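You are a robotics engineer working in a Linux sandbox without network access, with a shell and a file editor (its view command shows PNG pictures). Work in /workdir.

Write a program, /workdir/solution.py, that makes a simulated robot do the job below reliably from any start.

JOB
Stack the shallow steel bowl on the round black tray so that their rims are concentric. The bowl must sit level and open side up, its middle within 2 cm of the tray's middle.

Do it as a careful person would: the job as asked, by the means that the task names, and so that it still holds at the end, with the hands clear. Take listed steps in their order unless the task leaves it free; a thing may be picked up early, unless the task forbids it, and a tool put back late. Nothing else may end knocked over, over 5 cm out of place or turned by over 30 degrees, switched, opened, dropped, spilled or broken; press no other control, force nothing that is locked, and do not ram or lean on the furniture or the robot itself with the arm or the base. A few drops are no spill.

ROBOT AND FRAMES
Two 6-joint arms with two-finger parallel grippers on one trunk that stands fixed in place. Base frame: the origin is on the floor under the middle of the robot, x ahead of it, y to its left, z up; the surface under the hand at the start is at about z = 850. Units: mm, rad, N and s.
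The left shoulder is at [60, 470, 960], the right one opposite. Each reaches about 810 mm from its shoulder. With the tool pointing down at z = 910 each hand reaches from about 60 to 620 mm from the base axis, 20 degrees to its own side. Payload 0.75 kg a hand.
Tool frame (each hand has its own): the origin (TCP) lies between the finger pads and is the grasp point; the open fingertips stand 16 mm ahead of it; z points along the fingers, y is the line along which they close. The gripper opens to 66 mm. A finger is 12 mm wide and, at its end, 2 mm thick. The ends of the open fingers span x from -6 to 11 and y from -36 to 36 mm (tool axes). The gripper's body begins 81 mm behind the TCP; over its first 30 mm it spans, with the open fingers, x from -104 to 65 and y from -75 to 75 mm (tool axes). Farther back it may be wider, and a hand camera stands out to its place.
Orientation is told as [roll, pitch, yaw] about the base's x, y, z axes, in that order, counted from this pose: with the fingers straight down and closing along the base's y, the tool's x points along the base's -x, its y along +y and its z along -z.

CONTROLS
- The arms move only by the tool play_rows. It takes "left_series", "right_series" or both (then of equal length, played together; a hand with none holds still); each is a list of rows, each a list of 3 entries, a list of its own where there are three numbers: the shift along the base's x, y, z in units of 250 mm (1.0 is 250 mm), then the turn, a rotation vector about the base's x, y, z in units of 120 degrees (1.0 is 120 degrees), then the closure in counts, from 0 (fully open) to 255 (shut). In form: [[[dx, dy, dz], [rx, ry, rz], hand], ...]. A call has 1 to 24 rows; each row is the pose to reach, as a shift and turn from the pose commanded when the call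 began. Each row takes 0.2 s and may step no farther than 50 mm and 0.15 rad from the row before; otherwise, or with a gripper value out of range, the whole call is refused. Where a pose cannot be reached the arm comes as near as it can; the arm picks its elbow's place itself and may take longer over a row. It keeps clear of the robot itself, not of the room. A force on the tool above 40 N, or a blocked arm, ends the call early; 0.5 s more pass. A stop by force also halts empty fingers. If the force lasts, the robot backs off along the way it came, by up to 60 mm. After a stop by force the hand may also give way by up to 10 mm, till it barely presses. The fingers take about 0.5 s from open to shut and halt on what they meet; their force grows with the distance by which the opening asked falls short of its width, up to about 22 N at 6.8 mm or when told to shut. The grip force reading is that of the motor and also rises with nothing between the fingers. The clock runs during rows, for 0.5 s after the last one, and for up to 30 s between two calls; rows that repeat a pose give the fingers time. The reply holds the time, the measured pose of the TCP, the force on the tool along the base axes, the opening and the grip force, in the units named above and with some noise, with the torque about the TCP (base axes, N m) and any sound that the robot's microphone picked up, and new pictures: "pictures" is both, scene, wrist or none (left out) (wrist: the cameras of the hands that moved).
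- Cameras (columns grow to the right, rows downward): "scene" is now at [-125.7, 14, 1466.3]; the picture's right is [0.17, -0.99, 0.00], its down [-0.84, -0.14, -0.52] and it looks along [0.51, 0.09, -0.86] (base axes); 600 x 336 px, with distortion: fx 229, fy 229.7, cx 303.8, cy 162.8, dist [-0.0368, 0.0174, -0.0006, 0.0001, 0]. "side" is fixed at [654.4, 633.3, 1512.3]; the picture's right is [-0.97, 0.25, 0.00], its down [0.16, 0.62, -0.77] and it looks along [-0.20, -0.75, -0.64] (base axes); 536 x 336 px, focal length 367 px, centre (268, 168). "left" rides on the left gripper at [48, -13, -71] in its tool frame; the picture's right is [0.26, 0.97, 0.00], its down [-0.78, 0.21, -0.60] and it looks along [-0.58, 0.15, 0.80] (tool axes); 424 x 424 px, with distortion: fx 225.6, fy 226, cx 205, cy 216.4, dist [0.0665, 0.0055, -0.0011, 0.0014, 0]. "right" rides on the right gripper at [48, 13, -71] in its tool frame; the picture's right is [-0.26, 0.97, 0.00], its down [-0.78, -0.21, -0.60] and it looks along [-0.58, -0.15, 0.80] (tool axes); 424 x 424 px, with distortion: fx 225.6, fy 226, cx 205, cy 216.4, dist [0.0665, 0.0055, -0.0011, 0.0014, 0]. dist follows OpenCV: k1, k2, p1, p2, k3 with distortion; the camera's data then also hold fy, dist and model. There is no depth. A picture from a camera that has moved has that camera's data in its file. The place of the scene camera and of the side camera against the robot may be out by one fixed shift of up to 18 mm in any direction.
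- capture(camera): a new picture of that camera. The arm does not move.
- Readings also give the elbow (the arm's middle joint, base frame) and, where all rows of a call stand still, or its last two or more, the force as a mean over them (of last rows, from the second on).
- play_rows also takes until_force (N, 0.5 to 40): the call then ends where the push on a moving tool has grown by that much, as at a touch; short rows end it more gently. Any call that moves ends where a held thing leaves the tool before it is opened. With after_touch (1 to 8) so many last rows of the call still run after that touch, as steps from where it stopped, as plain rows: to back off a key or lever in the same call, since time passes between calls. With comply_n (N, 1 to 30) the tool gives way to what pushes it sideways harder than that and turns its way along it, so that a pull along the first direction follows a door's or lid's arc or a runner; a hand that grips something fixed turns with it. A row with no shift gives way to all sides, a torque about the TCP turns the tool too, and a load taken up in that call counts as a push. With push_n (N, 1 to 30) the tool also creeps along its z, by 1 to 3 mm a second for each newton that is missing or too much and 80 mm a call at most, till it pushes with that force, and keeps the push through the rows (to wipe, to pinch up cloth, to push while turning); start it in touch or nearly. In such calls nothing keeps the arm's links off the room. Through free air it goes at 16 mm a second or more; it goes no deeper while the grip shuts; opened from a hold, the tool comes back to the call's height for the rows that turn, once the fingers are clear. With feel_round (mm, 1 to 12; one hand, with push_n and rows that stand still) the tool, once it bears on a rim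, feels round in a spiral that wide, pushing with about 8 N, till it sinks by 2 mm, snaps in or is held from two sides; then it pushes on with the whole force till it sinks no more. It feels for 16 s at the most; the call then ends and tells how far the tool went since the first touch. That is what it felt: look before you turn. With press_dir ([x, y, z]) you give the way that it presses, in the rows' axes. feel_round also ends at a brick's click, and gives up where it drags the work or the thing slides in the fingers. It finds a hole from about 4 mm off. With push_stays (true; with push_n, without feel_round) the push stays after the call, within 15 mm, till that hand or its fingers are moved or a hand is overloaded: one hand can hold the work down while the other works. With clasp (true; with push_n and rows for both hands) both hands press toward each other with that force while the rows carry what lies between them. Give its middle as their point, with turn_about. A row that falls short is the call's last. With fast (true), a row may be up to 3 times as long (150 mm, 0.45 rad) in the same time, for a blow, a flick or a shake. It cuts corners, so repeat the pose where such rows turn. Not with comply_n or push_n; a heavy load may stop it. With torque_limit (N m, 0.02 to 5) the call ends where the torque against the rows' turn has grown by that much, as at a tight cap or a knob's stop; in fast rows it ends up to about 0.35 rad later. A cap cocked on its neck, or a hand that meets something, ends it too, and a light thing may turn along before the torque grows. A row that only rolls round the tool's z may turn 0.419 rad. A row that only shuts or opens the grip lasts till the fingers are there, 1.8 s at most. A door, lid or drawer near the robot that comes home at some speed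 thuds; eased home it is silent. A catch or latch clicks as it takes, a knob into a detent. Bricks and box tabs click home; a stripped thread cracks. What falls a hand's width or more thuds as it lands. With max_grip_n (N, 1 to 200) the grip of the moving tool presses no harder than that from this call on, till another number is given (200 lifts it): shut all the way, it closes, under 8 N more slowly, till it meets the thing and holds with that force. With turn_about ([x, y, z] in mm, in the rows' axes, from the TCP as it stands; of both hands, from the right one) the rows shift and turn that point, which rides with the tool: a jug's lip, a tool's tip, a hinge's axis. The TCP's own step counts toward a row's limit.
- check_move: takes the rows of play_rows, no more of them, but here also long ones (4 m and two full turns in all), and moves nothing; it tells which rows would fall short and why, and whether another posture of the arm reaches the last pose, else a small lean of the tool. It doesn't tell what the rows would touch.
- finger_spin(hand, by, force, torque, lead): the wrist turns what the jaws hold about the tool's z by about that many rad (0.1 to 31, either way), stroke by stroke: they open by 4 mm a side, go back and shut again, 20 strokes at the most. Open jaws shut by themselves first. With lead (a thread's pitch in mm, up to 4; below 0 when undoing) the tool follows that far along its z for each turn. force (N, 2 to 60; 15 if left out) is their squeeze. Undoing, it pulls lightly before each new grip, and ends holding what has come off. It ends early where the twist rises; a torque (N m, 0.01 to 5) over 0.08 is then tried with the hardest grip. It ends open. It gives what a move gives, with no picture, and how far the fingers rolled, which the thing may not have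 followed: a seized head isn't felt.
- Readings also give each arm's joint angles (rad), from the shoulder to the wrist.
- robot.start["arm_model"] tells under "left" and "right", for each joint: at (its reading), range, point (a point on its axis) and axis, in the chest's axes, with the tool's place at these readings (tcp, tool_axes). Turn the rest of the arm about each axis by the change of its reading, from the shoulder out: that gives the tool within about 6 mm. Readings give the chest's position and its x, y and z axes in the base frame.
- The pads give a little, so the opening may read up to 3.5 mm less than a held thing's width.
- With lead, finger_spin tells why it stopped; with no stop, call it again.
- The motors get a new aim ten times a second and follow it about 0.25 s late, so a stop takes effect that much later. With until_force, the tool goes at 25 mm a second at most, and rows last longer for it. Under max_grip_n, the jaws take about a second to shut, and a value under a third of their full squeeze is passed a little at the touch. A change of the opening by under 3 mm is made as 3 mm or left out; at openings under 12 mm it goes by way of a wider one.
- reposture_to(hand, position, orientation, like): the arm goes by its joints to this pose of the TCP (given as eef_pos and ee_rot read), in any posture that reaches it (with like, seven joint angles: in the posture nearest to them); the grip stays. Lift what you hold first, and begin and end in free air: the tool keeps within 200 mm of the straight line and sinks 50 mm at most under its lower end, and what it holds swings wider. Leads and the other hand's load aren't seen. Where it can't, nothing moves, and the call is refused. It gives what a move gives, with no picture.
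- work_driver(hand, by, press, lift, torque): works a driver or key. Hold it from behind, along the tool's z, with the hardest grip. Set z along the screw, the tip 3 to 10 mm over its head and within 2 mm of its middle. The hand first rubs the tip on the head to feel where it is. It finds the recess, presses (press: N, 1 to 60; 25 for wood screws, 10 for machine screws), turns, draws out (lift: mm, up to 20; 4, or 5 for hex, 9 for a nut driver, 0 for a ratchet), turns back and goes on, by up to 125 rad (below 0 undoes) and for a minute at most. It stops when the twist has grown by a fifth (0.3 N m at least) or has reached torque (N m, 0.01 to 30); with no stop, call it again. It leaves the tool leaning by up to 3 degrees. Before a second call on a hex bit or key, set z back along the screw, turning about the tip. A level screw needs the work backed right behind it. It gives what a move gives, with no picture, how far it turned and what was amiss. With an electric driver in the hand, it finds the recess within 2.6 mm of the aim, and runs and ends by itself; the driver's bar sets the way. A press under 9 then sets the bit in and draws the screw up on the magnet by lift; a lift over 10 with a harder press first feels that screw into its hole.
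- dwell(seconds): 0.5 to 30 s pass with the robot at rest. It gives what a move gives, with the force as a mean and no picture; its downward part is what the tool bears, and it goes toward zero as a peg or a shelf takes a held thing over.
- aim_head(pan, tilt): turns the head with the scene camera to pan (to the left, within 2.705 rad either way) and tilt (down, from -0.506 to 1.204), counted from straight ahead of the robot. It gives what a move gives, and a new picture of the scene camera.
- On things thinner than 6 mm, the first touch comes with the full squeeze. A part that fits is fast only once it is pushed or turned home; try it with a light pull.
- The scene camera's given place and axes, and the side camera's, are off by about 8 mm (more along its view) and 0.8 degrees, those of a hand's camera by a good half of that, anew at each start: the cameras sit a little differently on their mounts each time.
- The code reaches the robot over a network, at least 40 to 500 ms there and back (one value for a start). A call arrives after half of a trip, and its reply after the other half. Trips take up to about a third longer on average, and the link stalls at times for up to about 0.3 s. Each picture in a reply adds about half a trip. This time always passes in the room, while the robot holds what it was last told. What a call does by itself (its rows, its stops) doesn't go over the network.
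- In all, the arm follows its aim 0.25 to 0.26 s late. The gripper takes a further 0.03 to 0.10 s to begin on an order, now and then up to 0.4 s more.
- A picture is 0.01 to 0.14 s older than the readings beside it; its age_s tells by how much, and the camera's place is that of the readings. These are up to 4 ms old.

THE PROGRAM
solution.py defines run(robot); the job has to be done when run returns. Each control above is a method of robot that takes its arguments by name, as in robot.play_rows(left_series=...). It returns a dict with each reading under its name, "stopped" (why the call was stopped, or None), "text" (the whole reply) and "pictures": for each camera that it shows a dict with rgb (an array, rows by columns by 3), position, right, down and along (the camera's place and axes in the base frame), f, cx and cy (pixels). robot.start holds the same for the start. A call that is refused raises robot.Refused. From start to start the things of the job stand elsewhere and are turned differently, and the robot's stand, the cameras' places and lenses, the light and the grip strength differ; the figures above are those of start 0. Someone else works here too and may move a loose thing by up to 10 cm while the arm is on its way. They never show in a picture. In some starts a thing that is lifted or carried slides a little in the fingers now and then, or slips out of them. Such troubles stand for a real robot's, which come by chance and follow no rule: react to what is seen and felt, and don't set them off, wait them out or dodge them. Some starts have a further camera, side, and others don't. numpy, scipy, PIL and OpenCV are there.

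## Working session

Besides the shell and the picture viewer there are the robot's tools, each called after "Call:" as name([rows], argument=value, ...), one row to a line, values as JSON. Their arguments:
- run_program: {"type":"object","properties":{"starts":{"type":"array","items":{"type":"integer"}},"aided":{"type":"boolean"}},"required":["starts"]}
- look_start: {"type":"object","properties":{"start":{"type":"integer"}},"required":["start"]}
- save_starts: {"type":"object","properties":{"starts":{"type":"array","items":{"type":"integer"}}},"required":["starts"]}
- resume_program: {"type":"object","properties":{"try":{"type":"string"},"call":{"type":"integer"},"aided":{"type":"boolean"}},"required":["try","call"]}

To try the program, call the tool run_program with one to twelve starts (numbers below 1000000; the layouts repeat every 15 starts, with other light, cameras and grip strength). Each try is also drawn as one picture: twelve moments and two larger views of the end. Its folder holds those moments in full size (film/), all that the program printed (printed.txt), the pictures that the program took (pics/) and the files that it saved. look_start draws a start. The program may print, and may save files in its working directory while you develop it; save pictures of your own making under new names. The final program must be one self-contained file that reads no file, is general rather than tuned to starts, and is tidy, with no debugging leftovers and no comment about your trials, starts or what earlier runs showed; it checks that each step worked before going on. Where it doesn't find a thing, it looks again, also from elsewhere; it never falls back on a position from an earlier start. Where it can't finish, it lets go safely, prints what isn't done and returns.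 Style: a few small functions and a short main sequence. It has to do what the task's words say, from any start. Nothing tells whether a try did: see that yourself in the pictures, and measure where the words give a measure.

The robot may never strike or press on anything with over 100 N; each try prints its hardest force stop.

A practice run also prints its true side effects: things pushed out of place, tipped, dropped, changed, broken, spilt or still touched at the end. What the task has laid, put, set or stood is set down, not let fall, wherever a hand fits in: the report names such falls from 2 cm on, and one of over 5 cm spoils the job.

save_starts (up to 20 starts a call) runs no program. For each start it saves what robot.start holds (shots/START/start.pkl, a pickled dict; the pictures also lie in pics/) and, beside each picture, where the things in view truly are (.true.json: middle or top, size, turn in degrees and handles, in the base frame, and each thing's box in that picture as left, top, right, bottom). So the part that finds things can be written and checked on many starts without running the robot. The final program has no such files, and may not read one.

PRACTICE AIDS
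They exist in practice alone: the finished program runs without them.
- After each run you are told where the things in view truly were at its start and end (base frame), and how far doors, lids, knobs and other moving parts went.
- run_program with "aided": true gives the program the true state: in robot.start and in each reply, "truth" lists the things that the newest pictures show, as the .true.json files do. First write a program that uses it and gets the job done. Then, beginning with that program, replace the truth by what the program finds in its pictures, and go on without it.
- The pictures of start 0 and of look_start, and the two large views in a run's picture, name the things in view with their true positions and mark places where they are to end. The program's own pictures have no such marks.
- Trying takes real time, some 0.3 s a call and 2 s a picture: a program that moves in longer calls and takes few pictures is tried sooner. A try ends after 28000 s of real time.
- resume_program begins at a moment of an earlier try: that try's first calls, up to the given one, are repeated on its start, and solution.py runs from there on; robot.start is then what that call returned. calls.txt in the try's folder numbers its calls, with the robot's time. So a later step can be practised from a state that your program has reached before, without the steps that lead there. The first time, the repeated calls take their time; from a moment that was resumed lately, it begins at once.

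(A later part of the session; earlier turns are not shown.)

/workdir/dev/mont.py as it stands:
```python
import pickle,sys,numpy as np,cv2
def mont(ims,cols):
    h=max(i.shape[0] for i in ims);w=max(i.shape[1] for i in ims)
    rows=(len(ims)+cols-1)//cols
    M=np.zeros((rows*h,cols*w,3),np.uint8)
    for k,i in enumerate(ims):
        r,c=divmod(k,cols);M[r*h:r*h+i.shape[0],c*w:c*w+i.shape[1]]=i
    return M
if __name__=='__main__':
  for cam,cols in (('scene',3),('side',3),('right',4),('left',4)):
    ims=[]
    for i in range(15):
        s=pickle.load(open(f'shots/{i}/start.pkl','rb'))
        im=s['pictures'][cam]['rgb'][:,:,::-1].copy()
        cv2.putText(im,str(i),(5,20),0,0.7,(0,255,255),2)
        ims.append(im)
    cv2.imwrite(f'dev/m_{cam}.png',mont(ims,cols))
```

View /workdir/dev/m_scene.png

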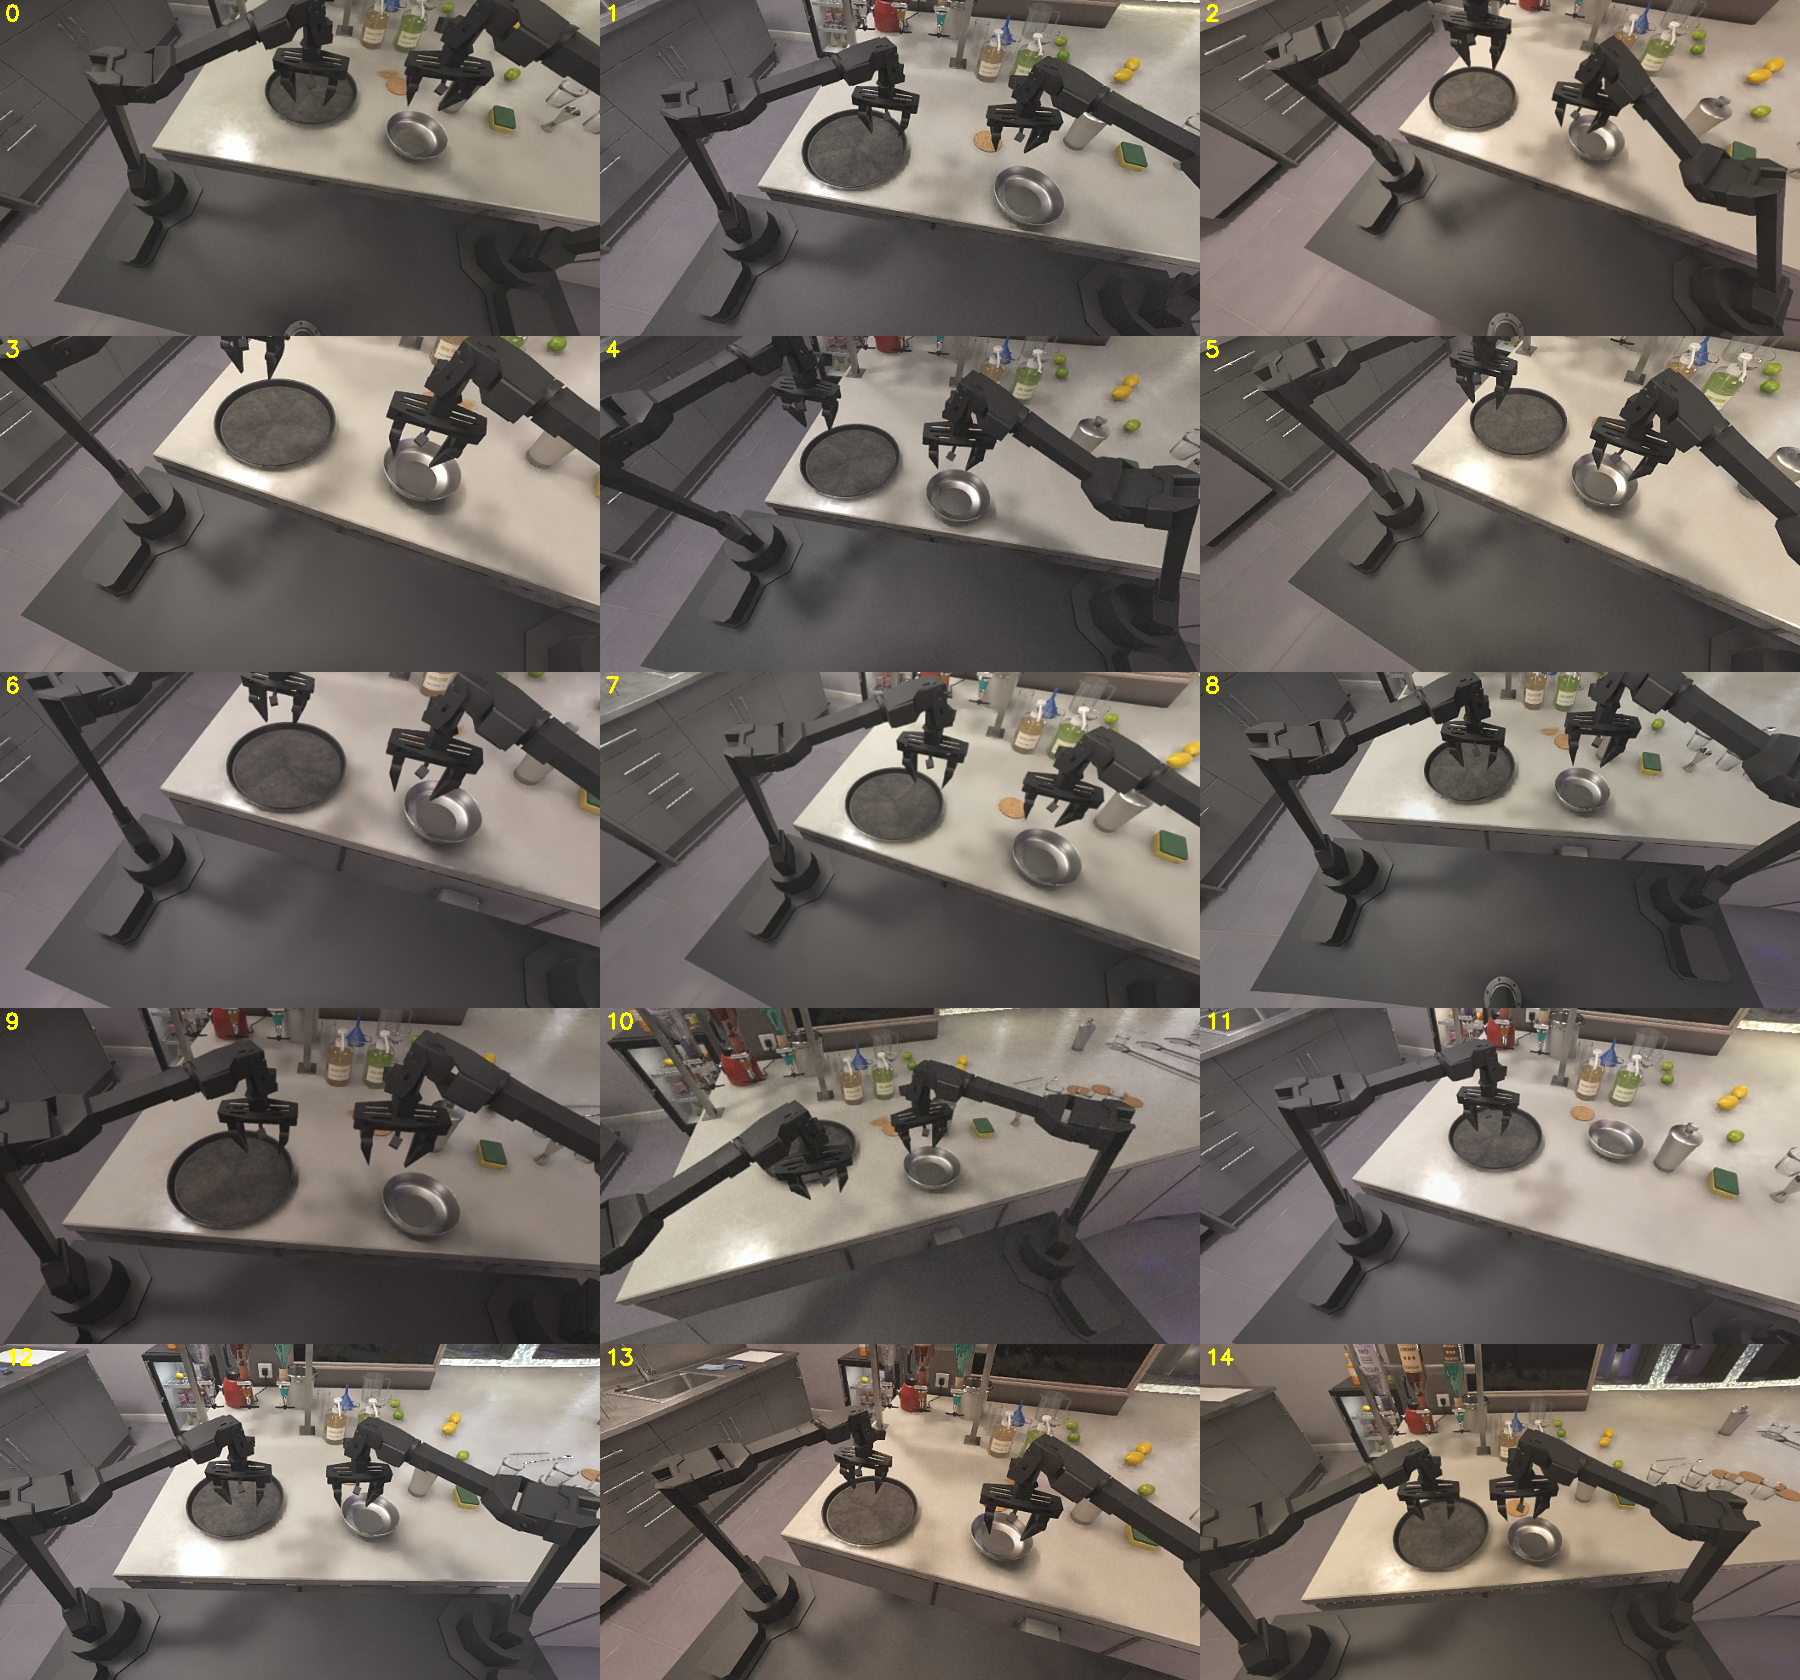

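View /workdir/dev/m_side.png

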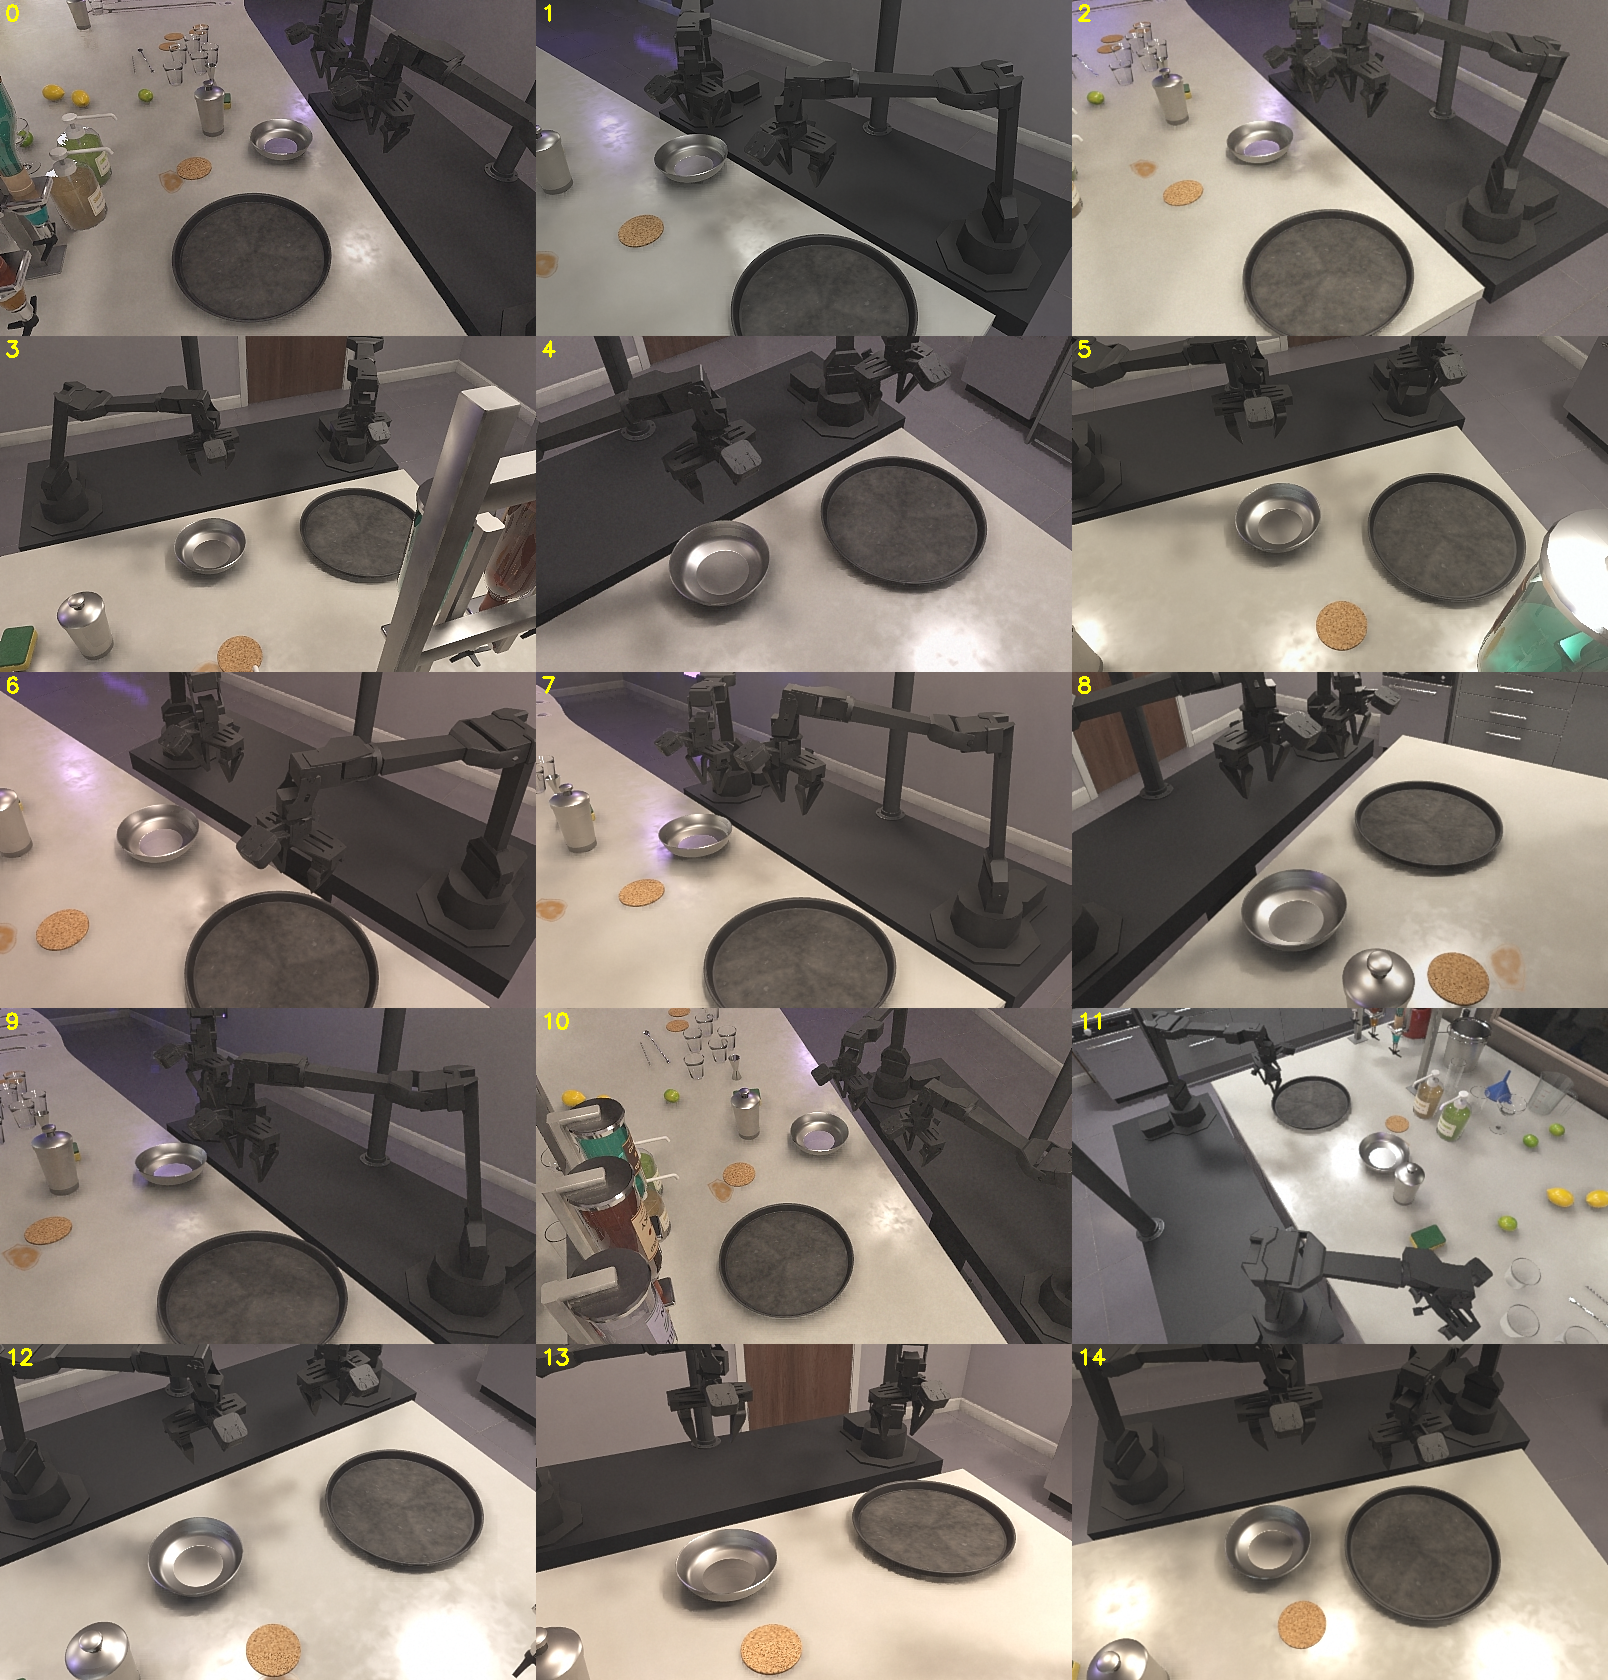

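View /workdir/dev/m_right.png

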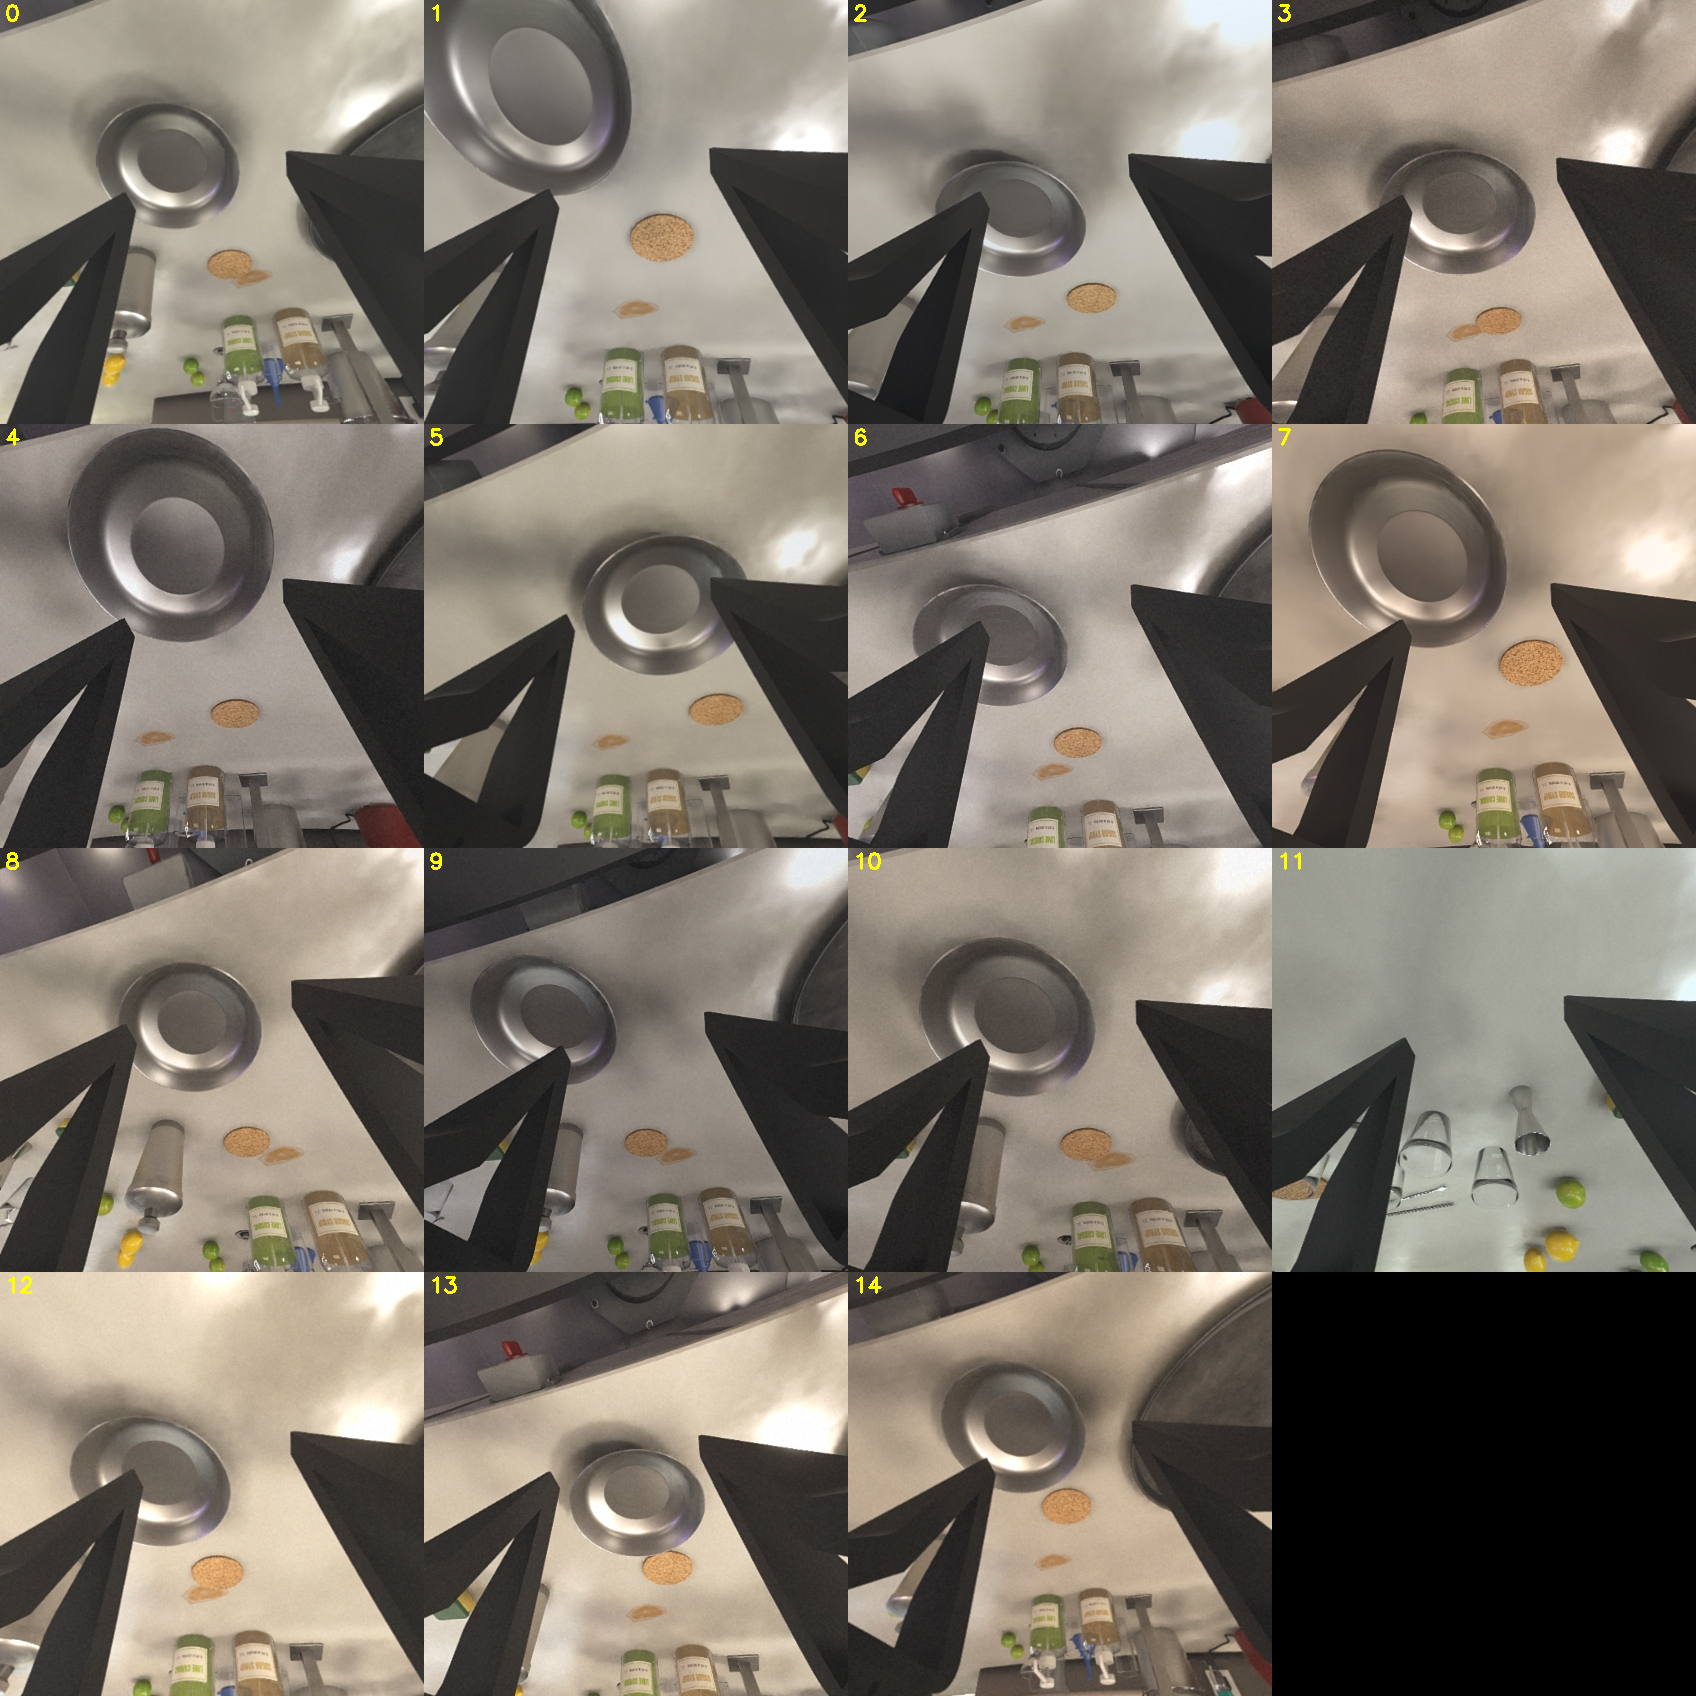

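```bash
cd /workdir; cat > dev/crop.py <<'E'
import pickle,json,cv2,numpy as np,sys
sys.path.insert(0,'dev')
from mont import mont
ims=[]
for i,cam in ((7,'side'),(9,'side'),(13,'side'),(12,'side'),(4,'side'),(8,'side'),(4,'right'),(7,'right'),(1,'scene')):
    s=pickle.load(open(f'shots/{i}/start.pkl','rb'))
    t=[t for t in json.load(open(f'shots/{i}/pics/000_{cam}.true.json'))['things'] if 'bowl' in t['name']][0]
    l,tp,r,b=t['box'];cx,cy=(l+r)/2,(tp+b)/2;h=max(r-l,b-tp)*0.6
    k=250/h
    M=np.array([[k,0,250-k*cx],[0,k,250-k*cy]])
    ims.append(cv2.warpAffine(s['pictures'][cam]['rgb'][:,:,::-1],M,(500,500),flags=cv2.INTER_CUBIC))
cv2.imwrite('dev/crop.png',mont(ims,3))
E
python3 dev/crop.py; python3 -c "
import pickle
for i in range(20):
    s=pickle.load(open(f'shots/{i}/start.pkl','rb'))
    p=s['pictures']['scene'];print(i,p['position'],p['f'],p['cx'],p['cy'],p.get('dist'),p.get('model'),p['rgb'].shape,'|',s['pictures']['left']['f'],s['pictures']['left']['rgb'].shape, s['arm_model']['left']['point'][1],s['left_ee_rot'])
"
```

```text
0 [-125.7   14.  1466.3] 229.0 303.8 162.8 [-0.0368  0.0174 -0.0006  0.0001  0.    ] radial (336, 600, 3) | 225.6 (424, 424, 3) [60.0, 470.0, 0.0] [0.012, 0.005, 0.0]
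1 [-115.2   18.6 1478.3] 255.4 303.8 162.8 [-0.0368  0.0174 -0.0006  0.0001  0.    ] radial (336, 600, 3) | 225.6 (424, 424, 3) [60.0, 470.0, 0.0] [0.009, 0.011, 0.0]
2 [-130.6   30.1 1465.9] 216.2 303.8 162.8 [-0.0368  0.0174 -0.0006  0.0001  0.    ] radial (336, 600, 3) | 225.6 (424, 424, 3) [60.0, 470.0, 0.0] [0.004, 0.007, -0.002]
3 [-128.8   30.8 1467.9] 292.5 303.8 162.8 [-0.0368  0.0174 -0.0006  0.0001  0.    ] radial (336, 600, 3) | 225.6 (424, 424, 3) [60.0, 470.0, 0.0] [0.007, 0.007, -0.002]
4 [-119.7   17.3 1472.9] 238.4 303.8 162.8 [-0.0368  0.0174 -0.0006  0.0001  0.    ] radial (336, 600, 3) | 225.6 (424, 424, 3) [60.0, 470.0, 0.0] [0.005, 0.005, -0.003]
5 [-131.5   37.1 1467.9] 249.2 303.8 162.8 [-0.0368  0.0174 -0.0006  0.0001  0.    ] radial (336, 600, 3) | 225.6 (424, 424, 3) [60.0, 470.0, 0.0] [0.003, 0.007, -0.004]
6 [-127.2   26.  1467.8] 289.6 303.8 162.8 [-0.0368  0.0174 -0.0006  0.0001  0.    ] radial (336, 600, 3) | 225.6 (424, 424, 3) [60.0, 470.0, 0.0] [0.009, 0.012, 0.0]
7 [-124.2   32.6 1472.9] 241.8 303.8 162.8 [-0.0368  0.0174 -0.0006  0.0001  0.    ] radial (336, 600, 3) | 225.6 (424, 424, 3) [60.0, 470.0, 0.0] [0.009, 0.007, -0.001]
8 [-127.7    7.4 1463.8] 216.8 303.8 162.8 [-0.0368  0.0174 -0.0006  0.0001  0.    ] radial (336, 600, 3) | 225.6 (424, 424, 3) [60.0, 470.0, 0.0] [0.007, 0.009, -0.003]
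9 [-109.1    6.9 1484.1] 283.1 303.8 162.8 [-0.0368  0.0174 -0.0006  0.0001  0.    ] radial (336, 600, 3) | 225.6 (424, 424, 3) [60.0, 470.0, 0.0] [0.012, 0.009, 0.0]
10 [-112.1  -28.4 1485.2] 250.1 303.8 162.8 [-0.0368  0.0174 -0.0006  0.0001  0.    ] radial (336, 600, 3) | 225.6 (424, 424, 3) [60.0, 470.0, 0.0] [0.01, 0.004, 0.0]
11 [-115.8   28.7 1480.7] 245.6 303.8 162.8 [-0.0368  0.0174 -0.0006  0.0001  0.    ] radial (336, 600, 3) | 225.6 (424, 424, 3) [60.0, 470.0, 0.0] [0.007, 0.007, -0.002]
12 [-1.0900e+02  2.0000e-01  1.4838e+03] 246.1 303.8 162.8 [-0.0368  0.0174 -0.0006  0.0001  0.    ] radial (336, 600, 3) | 225.6 (424, 424, 3) [60.0, 470.0, 0.0] [0.008, 0.009, 0.002]
13 [-109.6   28.8 1489. ] 242.0 303.8 162.8 [-0.0368  0.0174 -0.0006  0.0001  0.    ] radial (336, 600, 3) | 225.6 (424, 424, 3) [60.0, 470.0, 0.0] [0.005, 0.007, 0.0]
14 [-105.4   -9.6 1489.8] 216.5 303.8 162.8 [-0.0368  0.0174 -0.0006  0.0001  0.    ] radial (336, 600, 3) | 225.6 (424, 424, 3) [60.0, 470.0, 0.0] [0.009, 0.007, -0.002]
15 [-101.   -21.5 1500.5] 241.9 303.8 162.8 [-0.0368  0.0174 -0.0006  0.0001  0.    ] radial (336, 600, 3) | 225.6 (424, 424, 3) [60.0, 470.0, 0.0] [0.011, 0.004, 0.0]
16 [-109.9    8.1 1483.1] 280.5 303.8 162.8 [-0.0368  0.0174 -0.0006  0.0001  0.    ] radial (336, 600, 3) | 225.6 (424, 424, 3) [60.0, 470.0, 0.0] [0.01, 0.007, -0.002]
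17 [-116.1   45.1 1488.9] 276.0 303.8 162.8 [-0.0368  0.0174 -0.0006  0.0001  0.    ] radial (336, 600, 3) | 225.6 (424, 424, 3) [60.0, 470.0, 0.0] [0.004, 0.009, -0.002]
18 [-124.7   17.8 1468. ] 289.9 303.8 162.8 [-0.0368  0.0174 -0.0006  0.0001  0.    ] radial (336, 600, 3) | 225.6 (424, 424, 3) [60.0, 470.0, 0.0] [0.007, 0.007, 0.0]
19 [-114.8   29.1 1482.1] 216.9 303.8 162.8 [-0.0368  0.0174 -0.0006  0.0001  0.    ] radial (336, 600, 3) | 225.6 (424, 424, 3) [60.0, 470.0, 0.0] [0.007, 0.007, -0.002]
```

View /workdir/dev/crop.png

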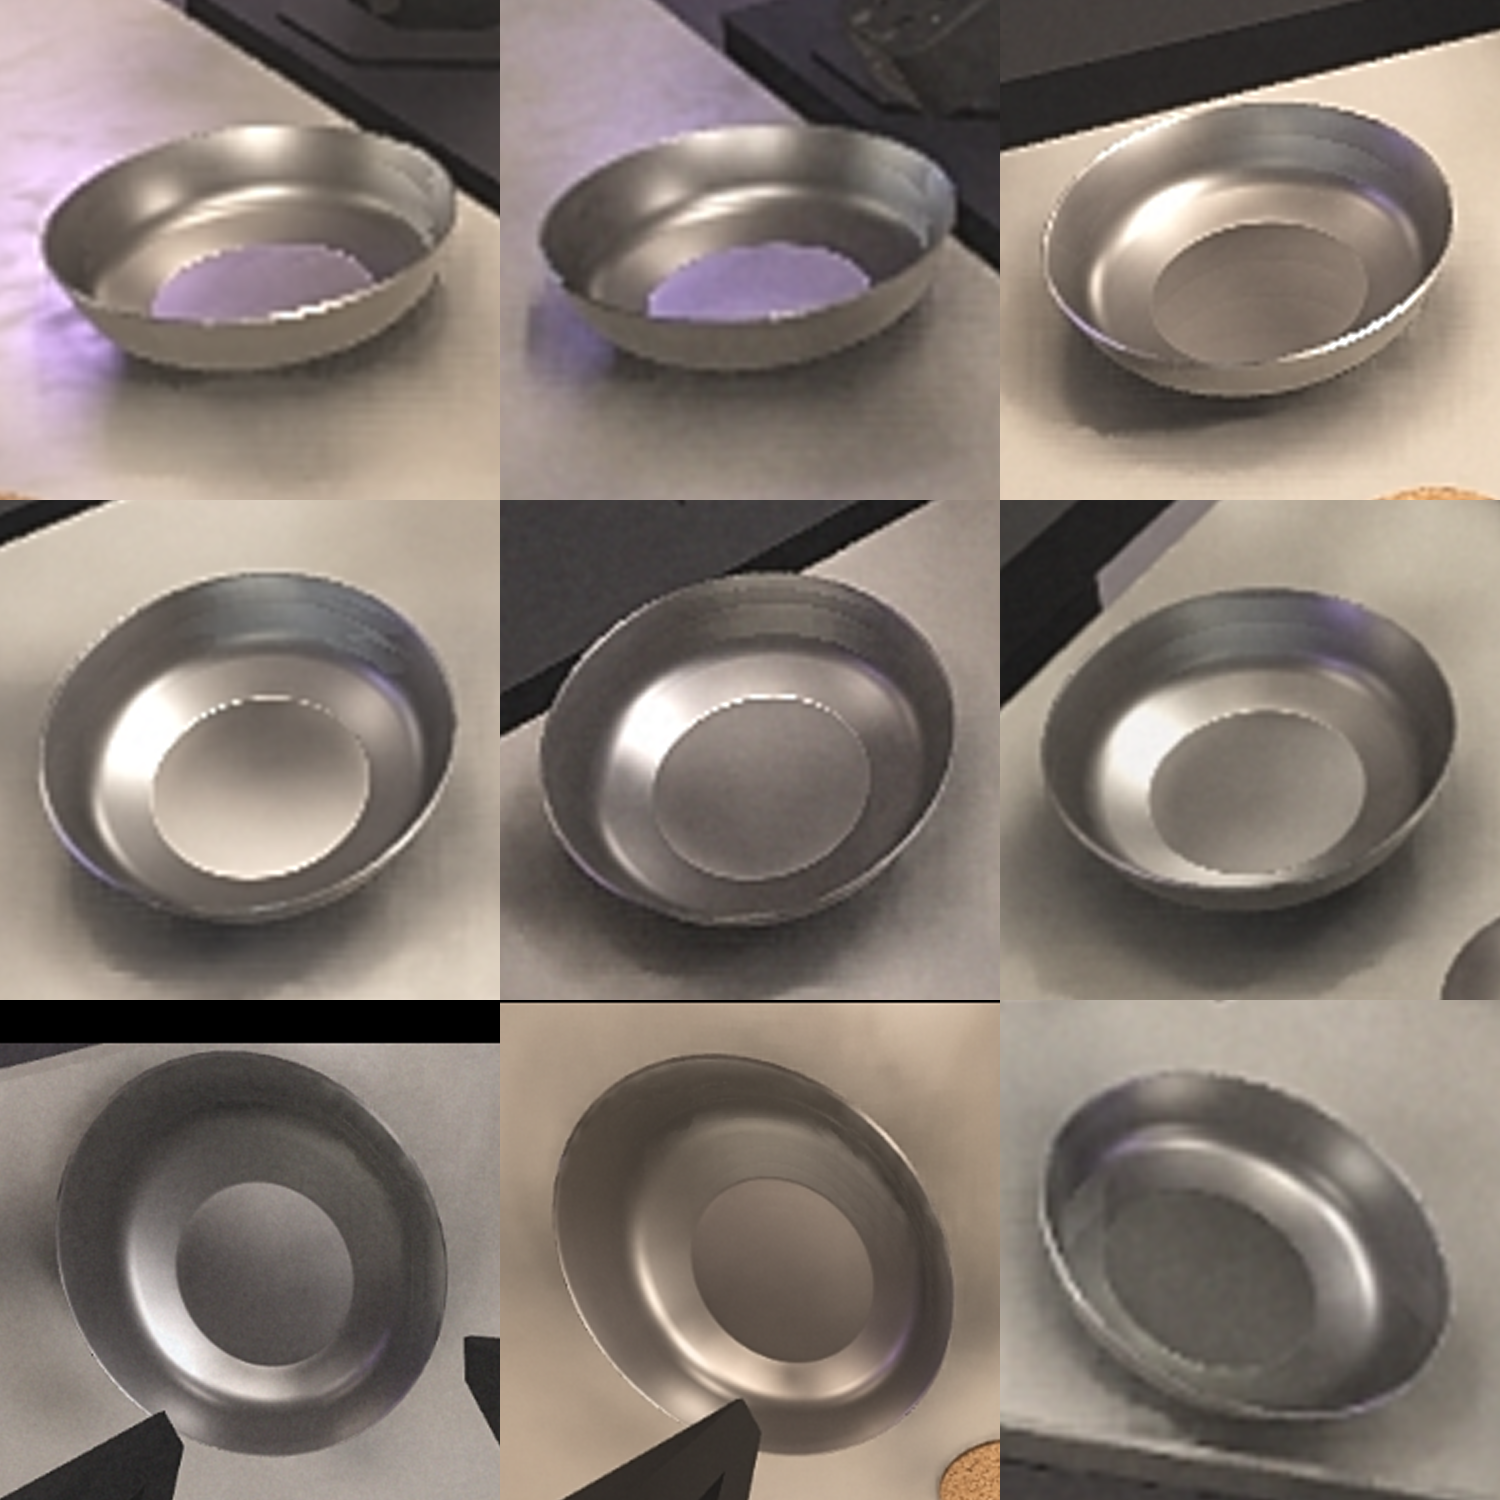

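```bash
cd /workdir; cat > dev/edges.py <<'E'
import pickle,json,cv2,numpy as np,sys
sys.path.insert(0,'dev')
from mont import mont
def edges(rgb,sig=1.0):
    g=np.log(cv2.GaussianBlur(rgb.astype(np.float32),(0,0),sig).mean(2)+25)
    gx=cv2.Sobel(g,cv2.CV_32F,1,0)/8;gy=cv2.Sobel(g,cv2.CV_32F,0,1)/8
    e=cv2.Canny((gx*4000).astype(np.int16),(gy*4000).astype(np.int16),32,64,L2gradient=True)
    return e
ims=[]
for i in (0,3,4,10,12,9):
    s=pickle.load(open(f'shots/{i}/start.pkl','rb'))
    r=[]
    for cam in ('scene','right'):
        rgb=s['pictures'][cam]['rgb']
        im=rgb[:,:,::-1].copy();im[edges(rgb)>0]=(0,255,0)
        r.append(cv2.copyMakeBorder(im,0,424-im.shape[0],0,0,0))
    ims.append(np.hstack(r))
cv2.imwrite('dev/edges.png',mont(ims,2))
E
python3 dev/edges.py
```

```text
(no output)
```

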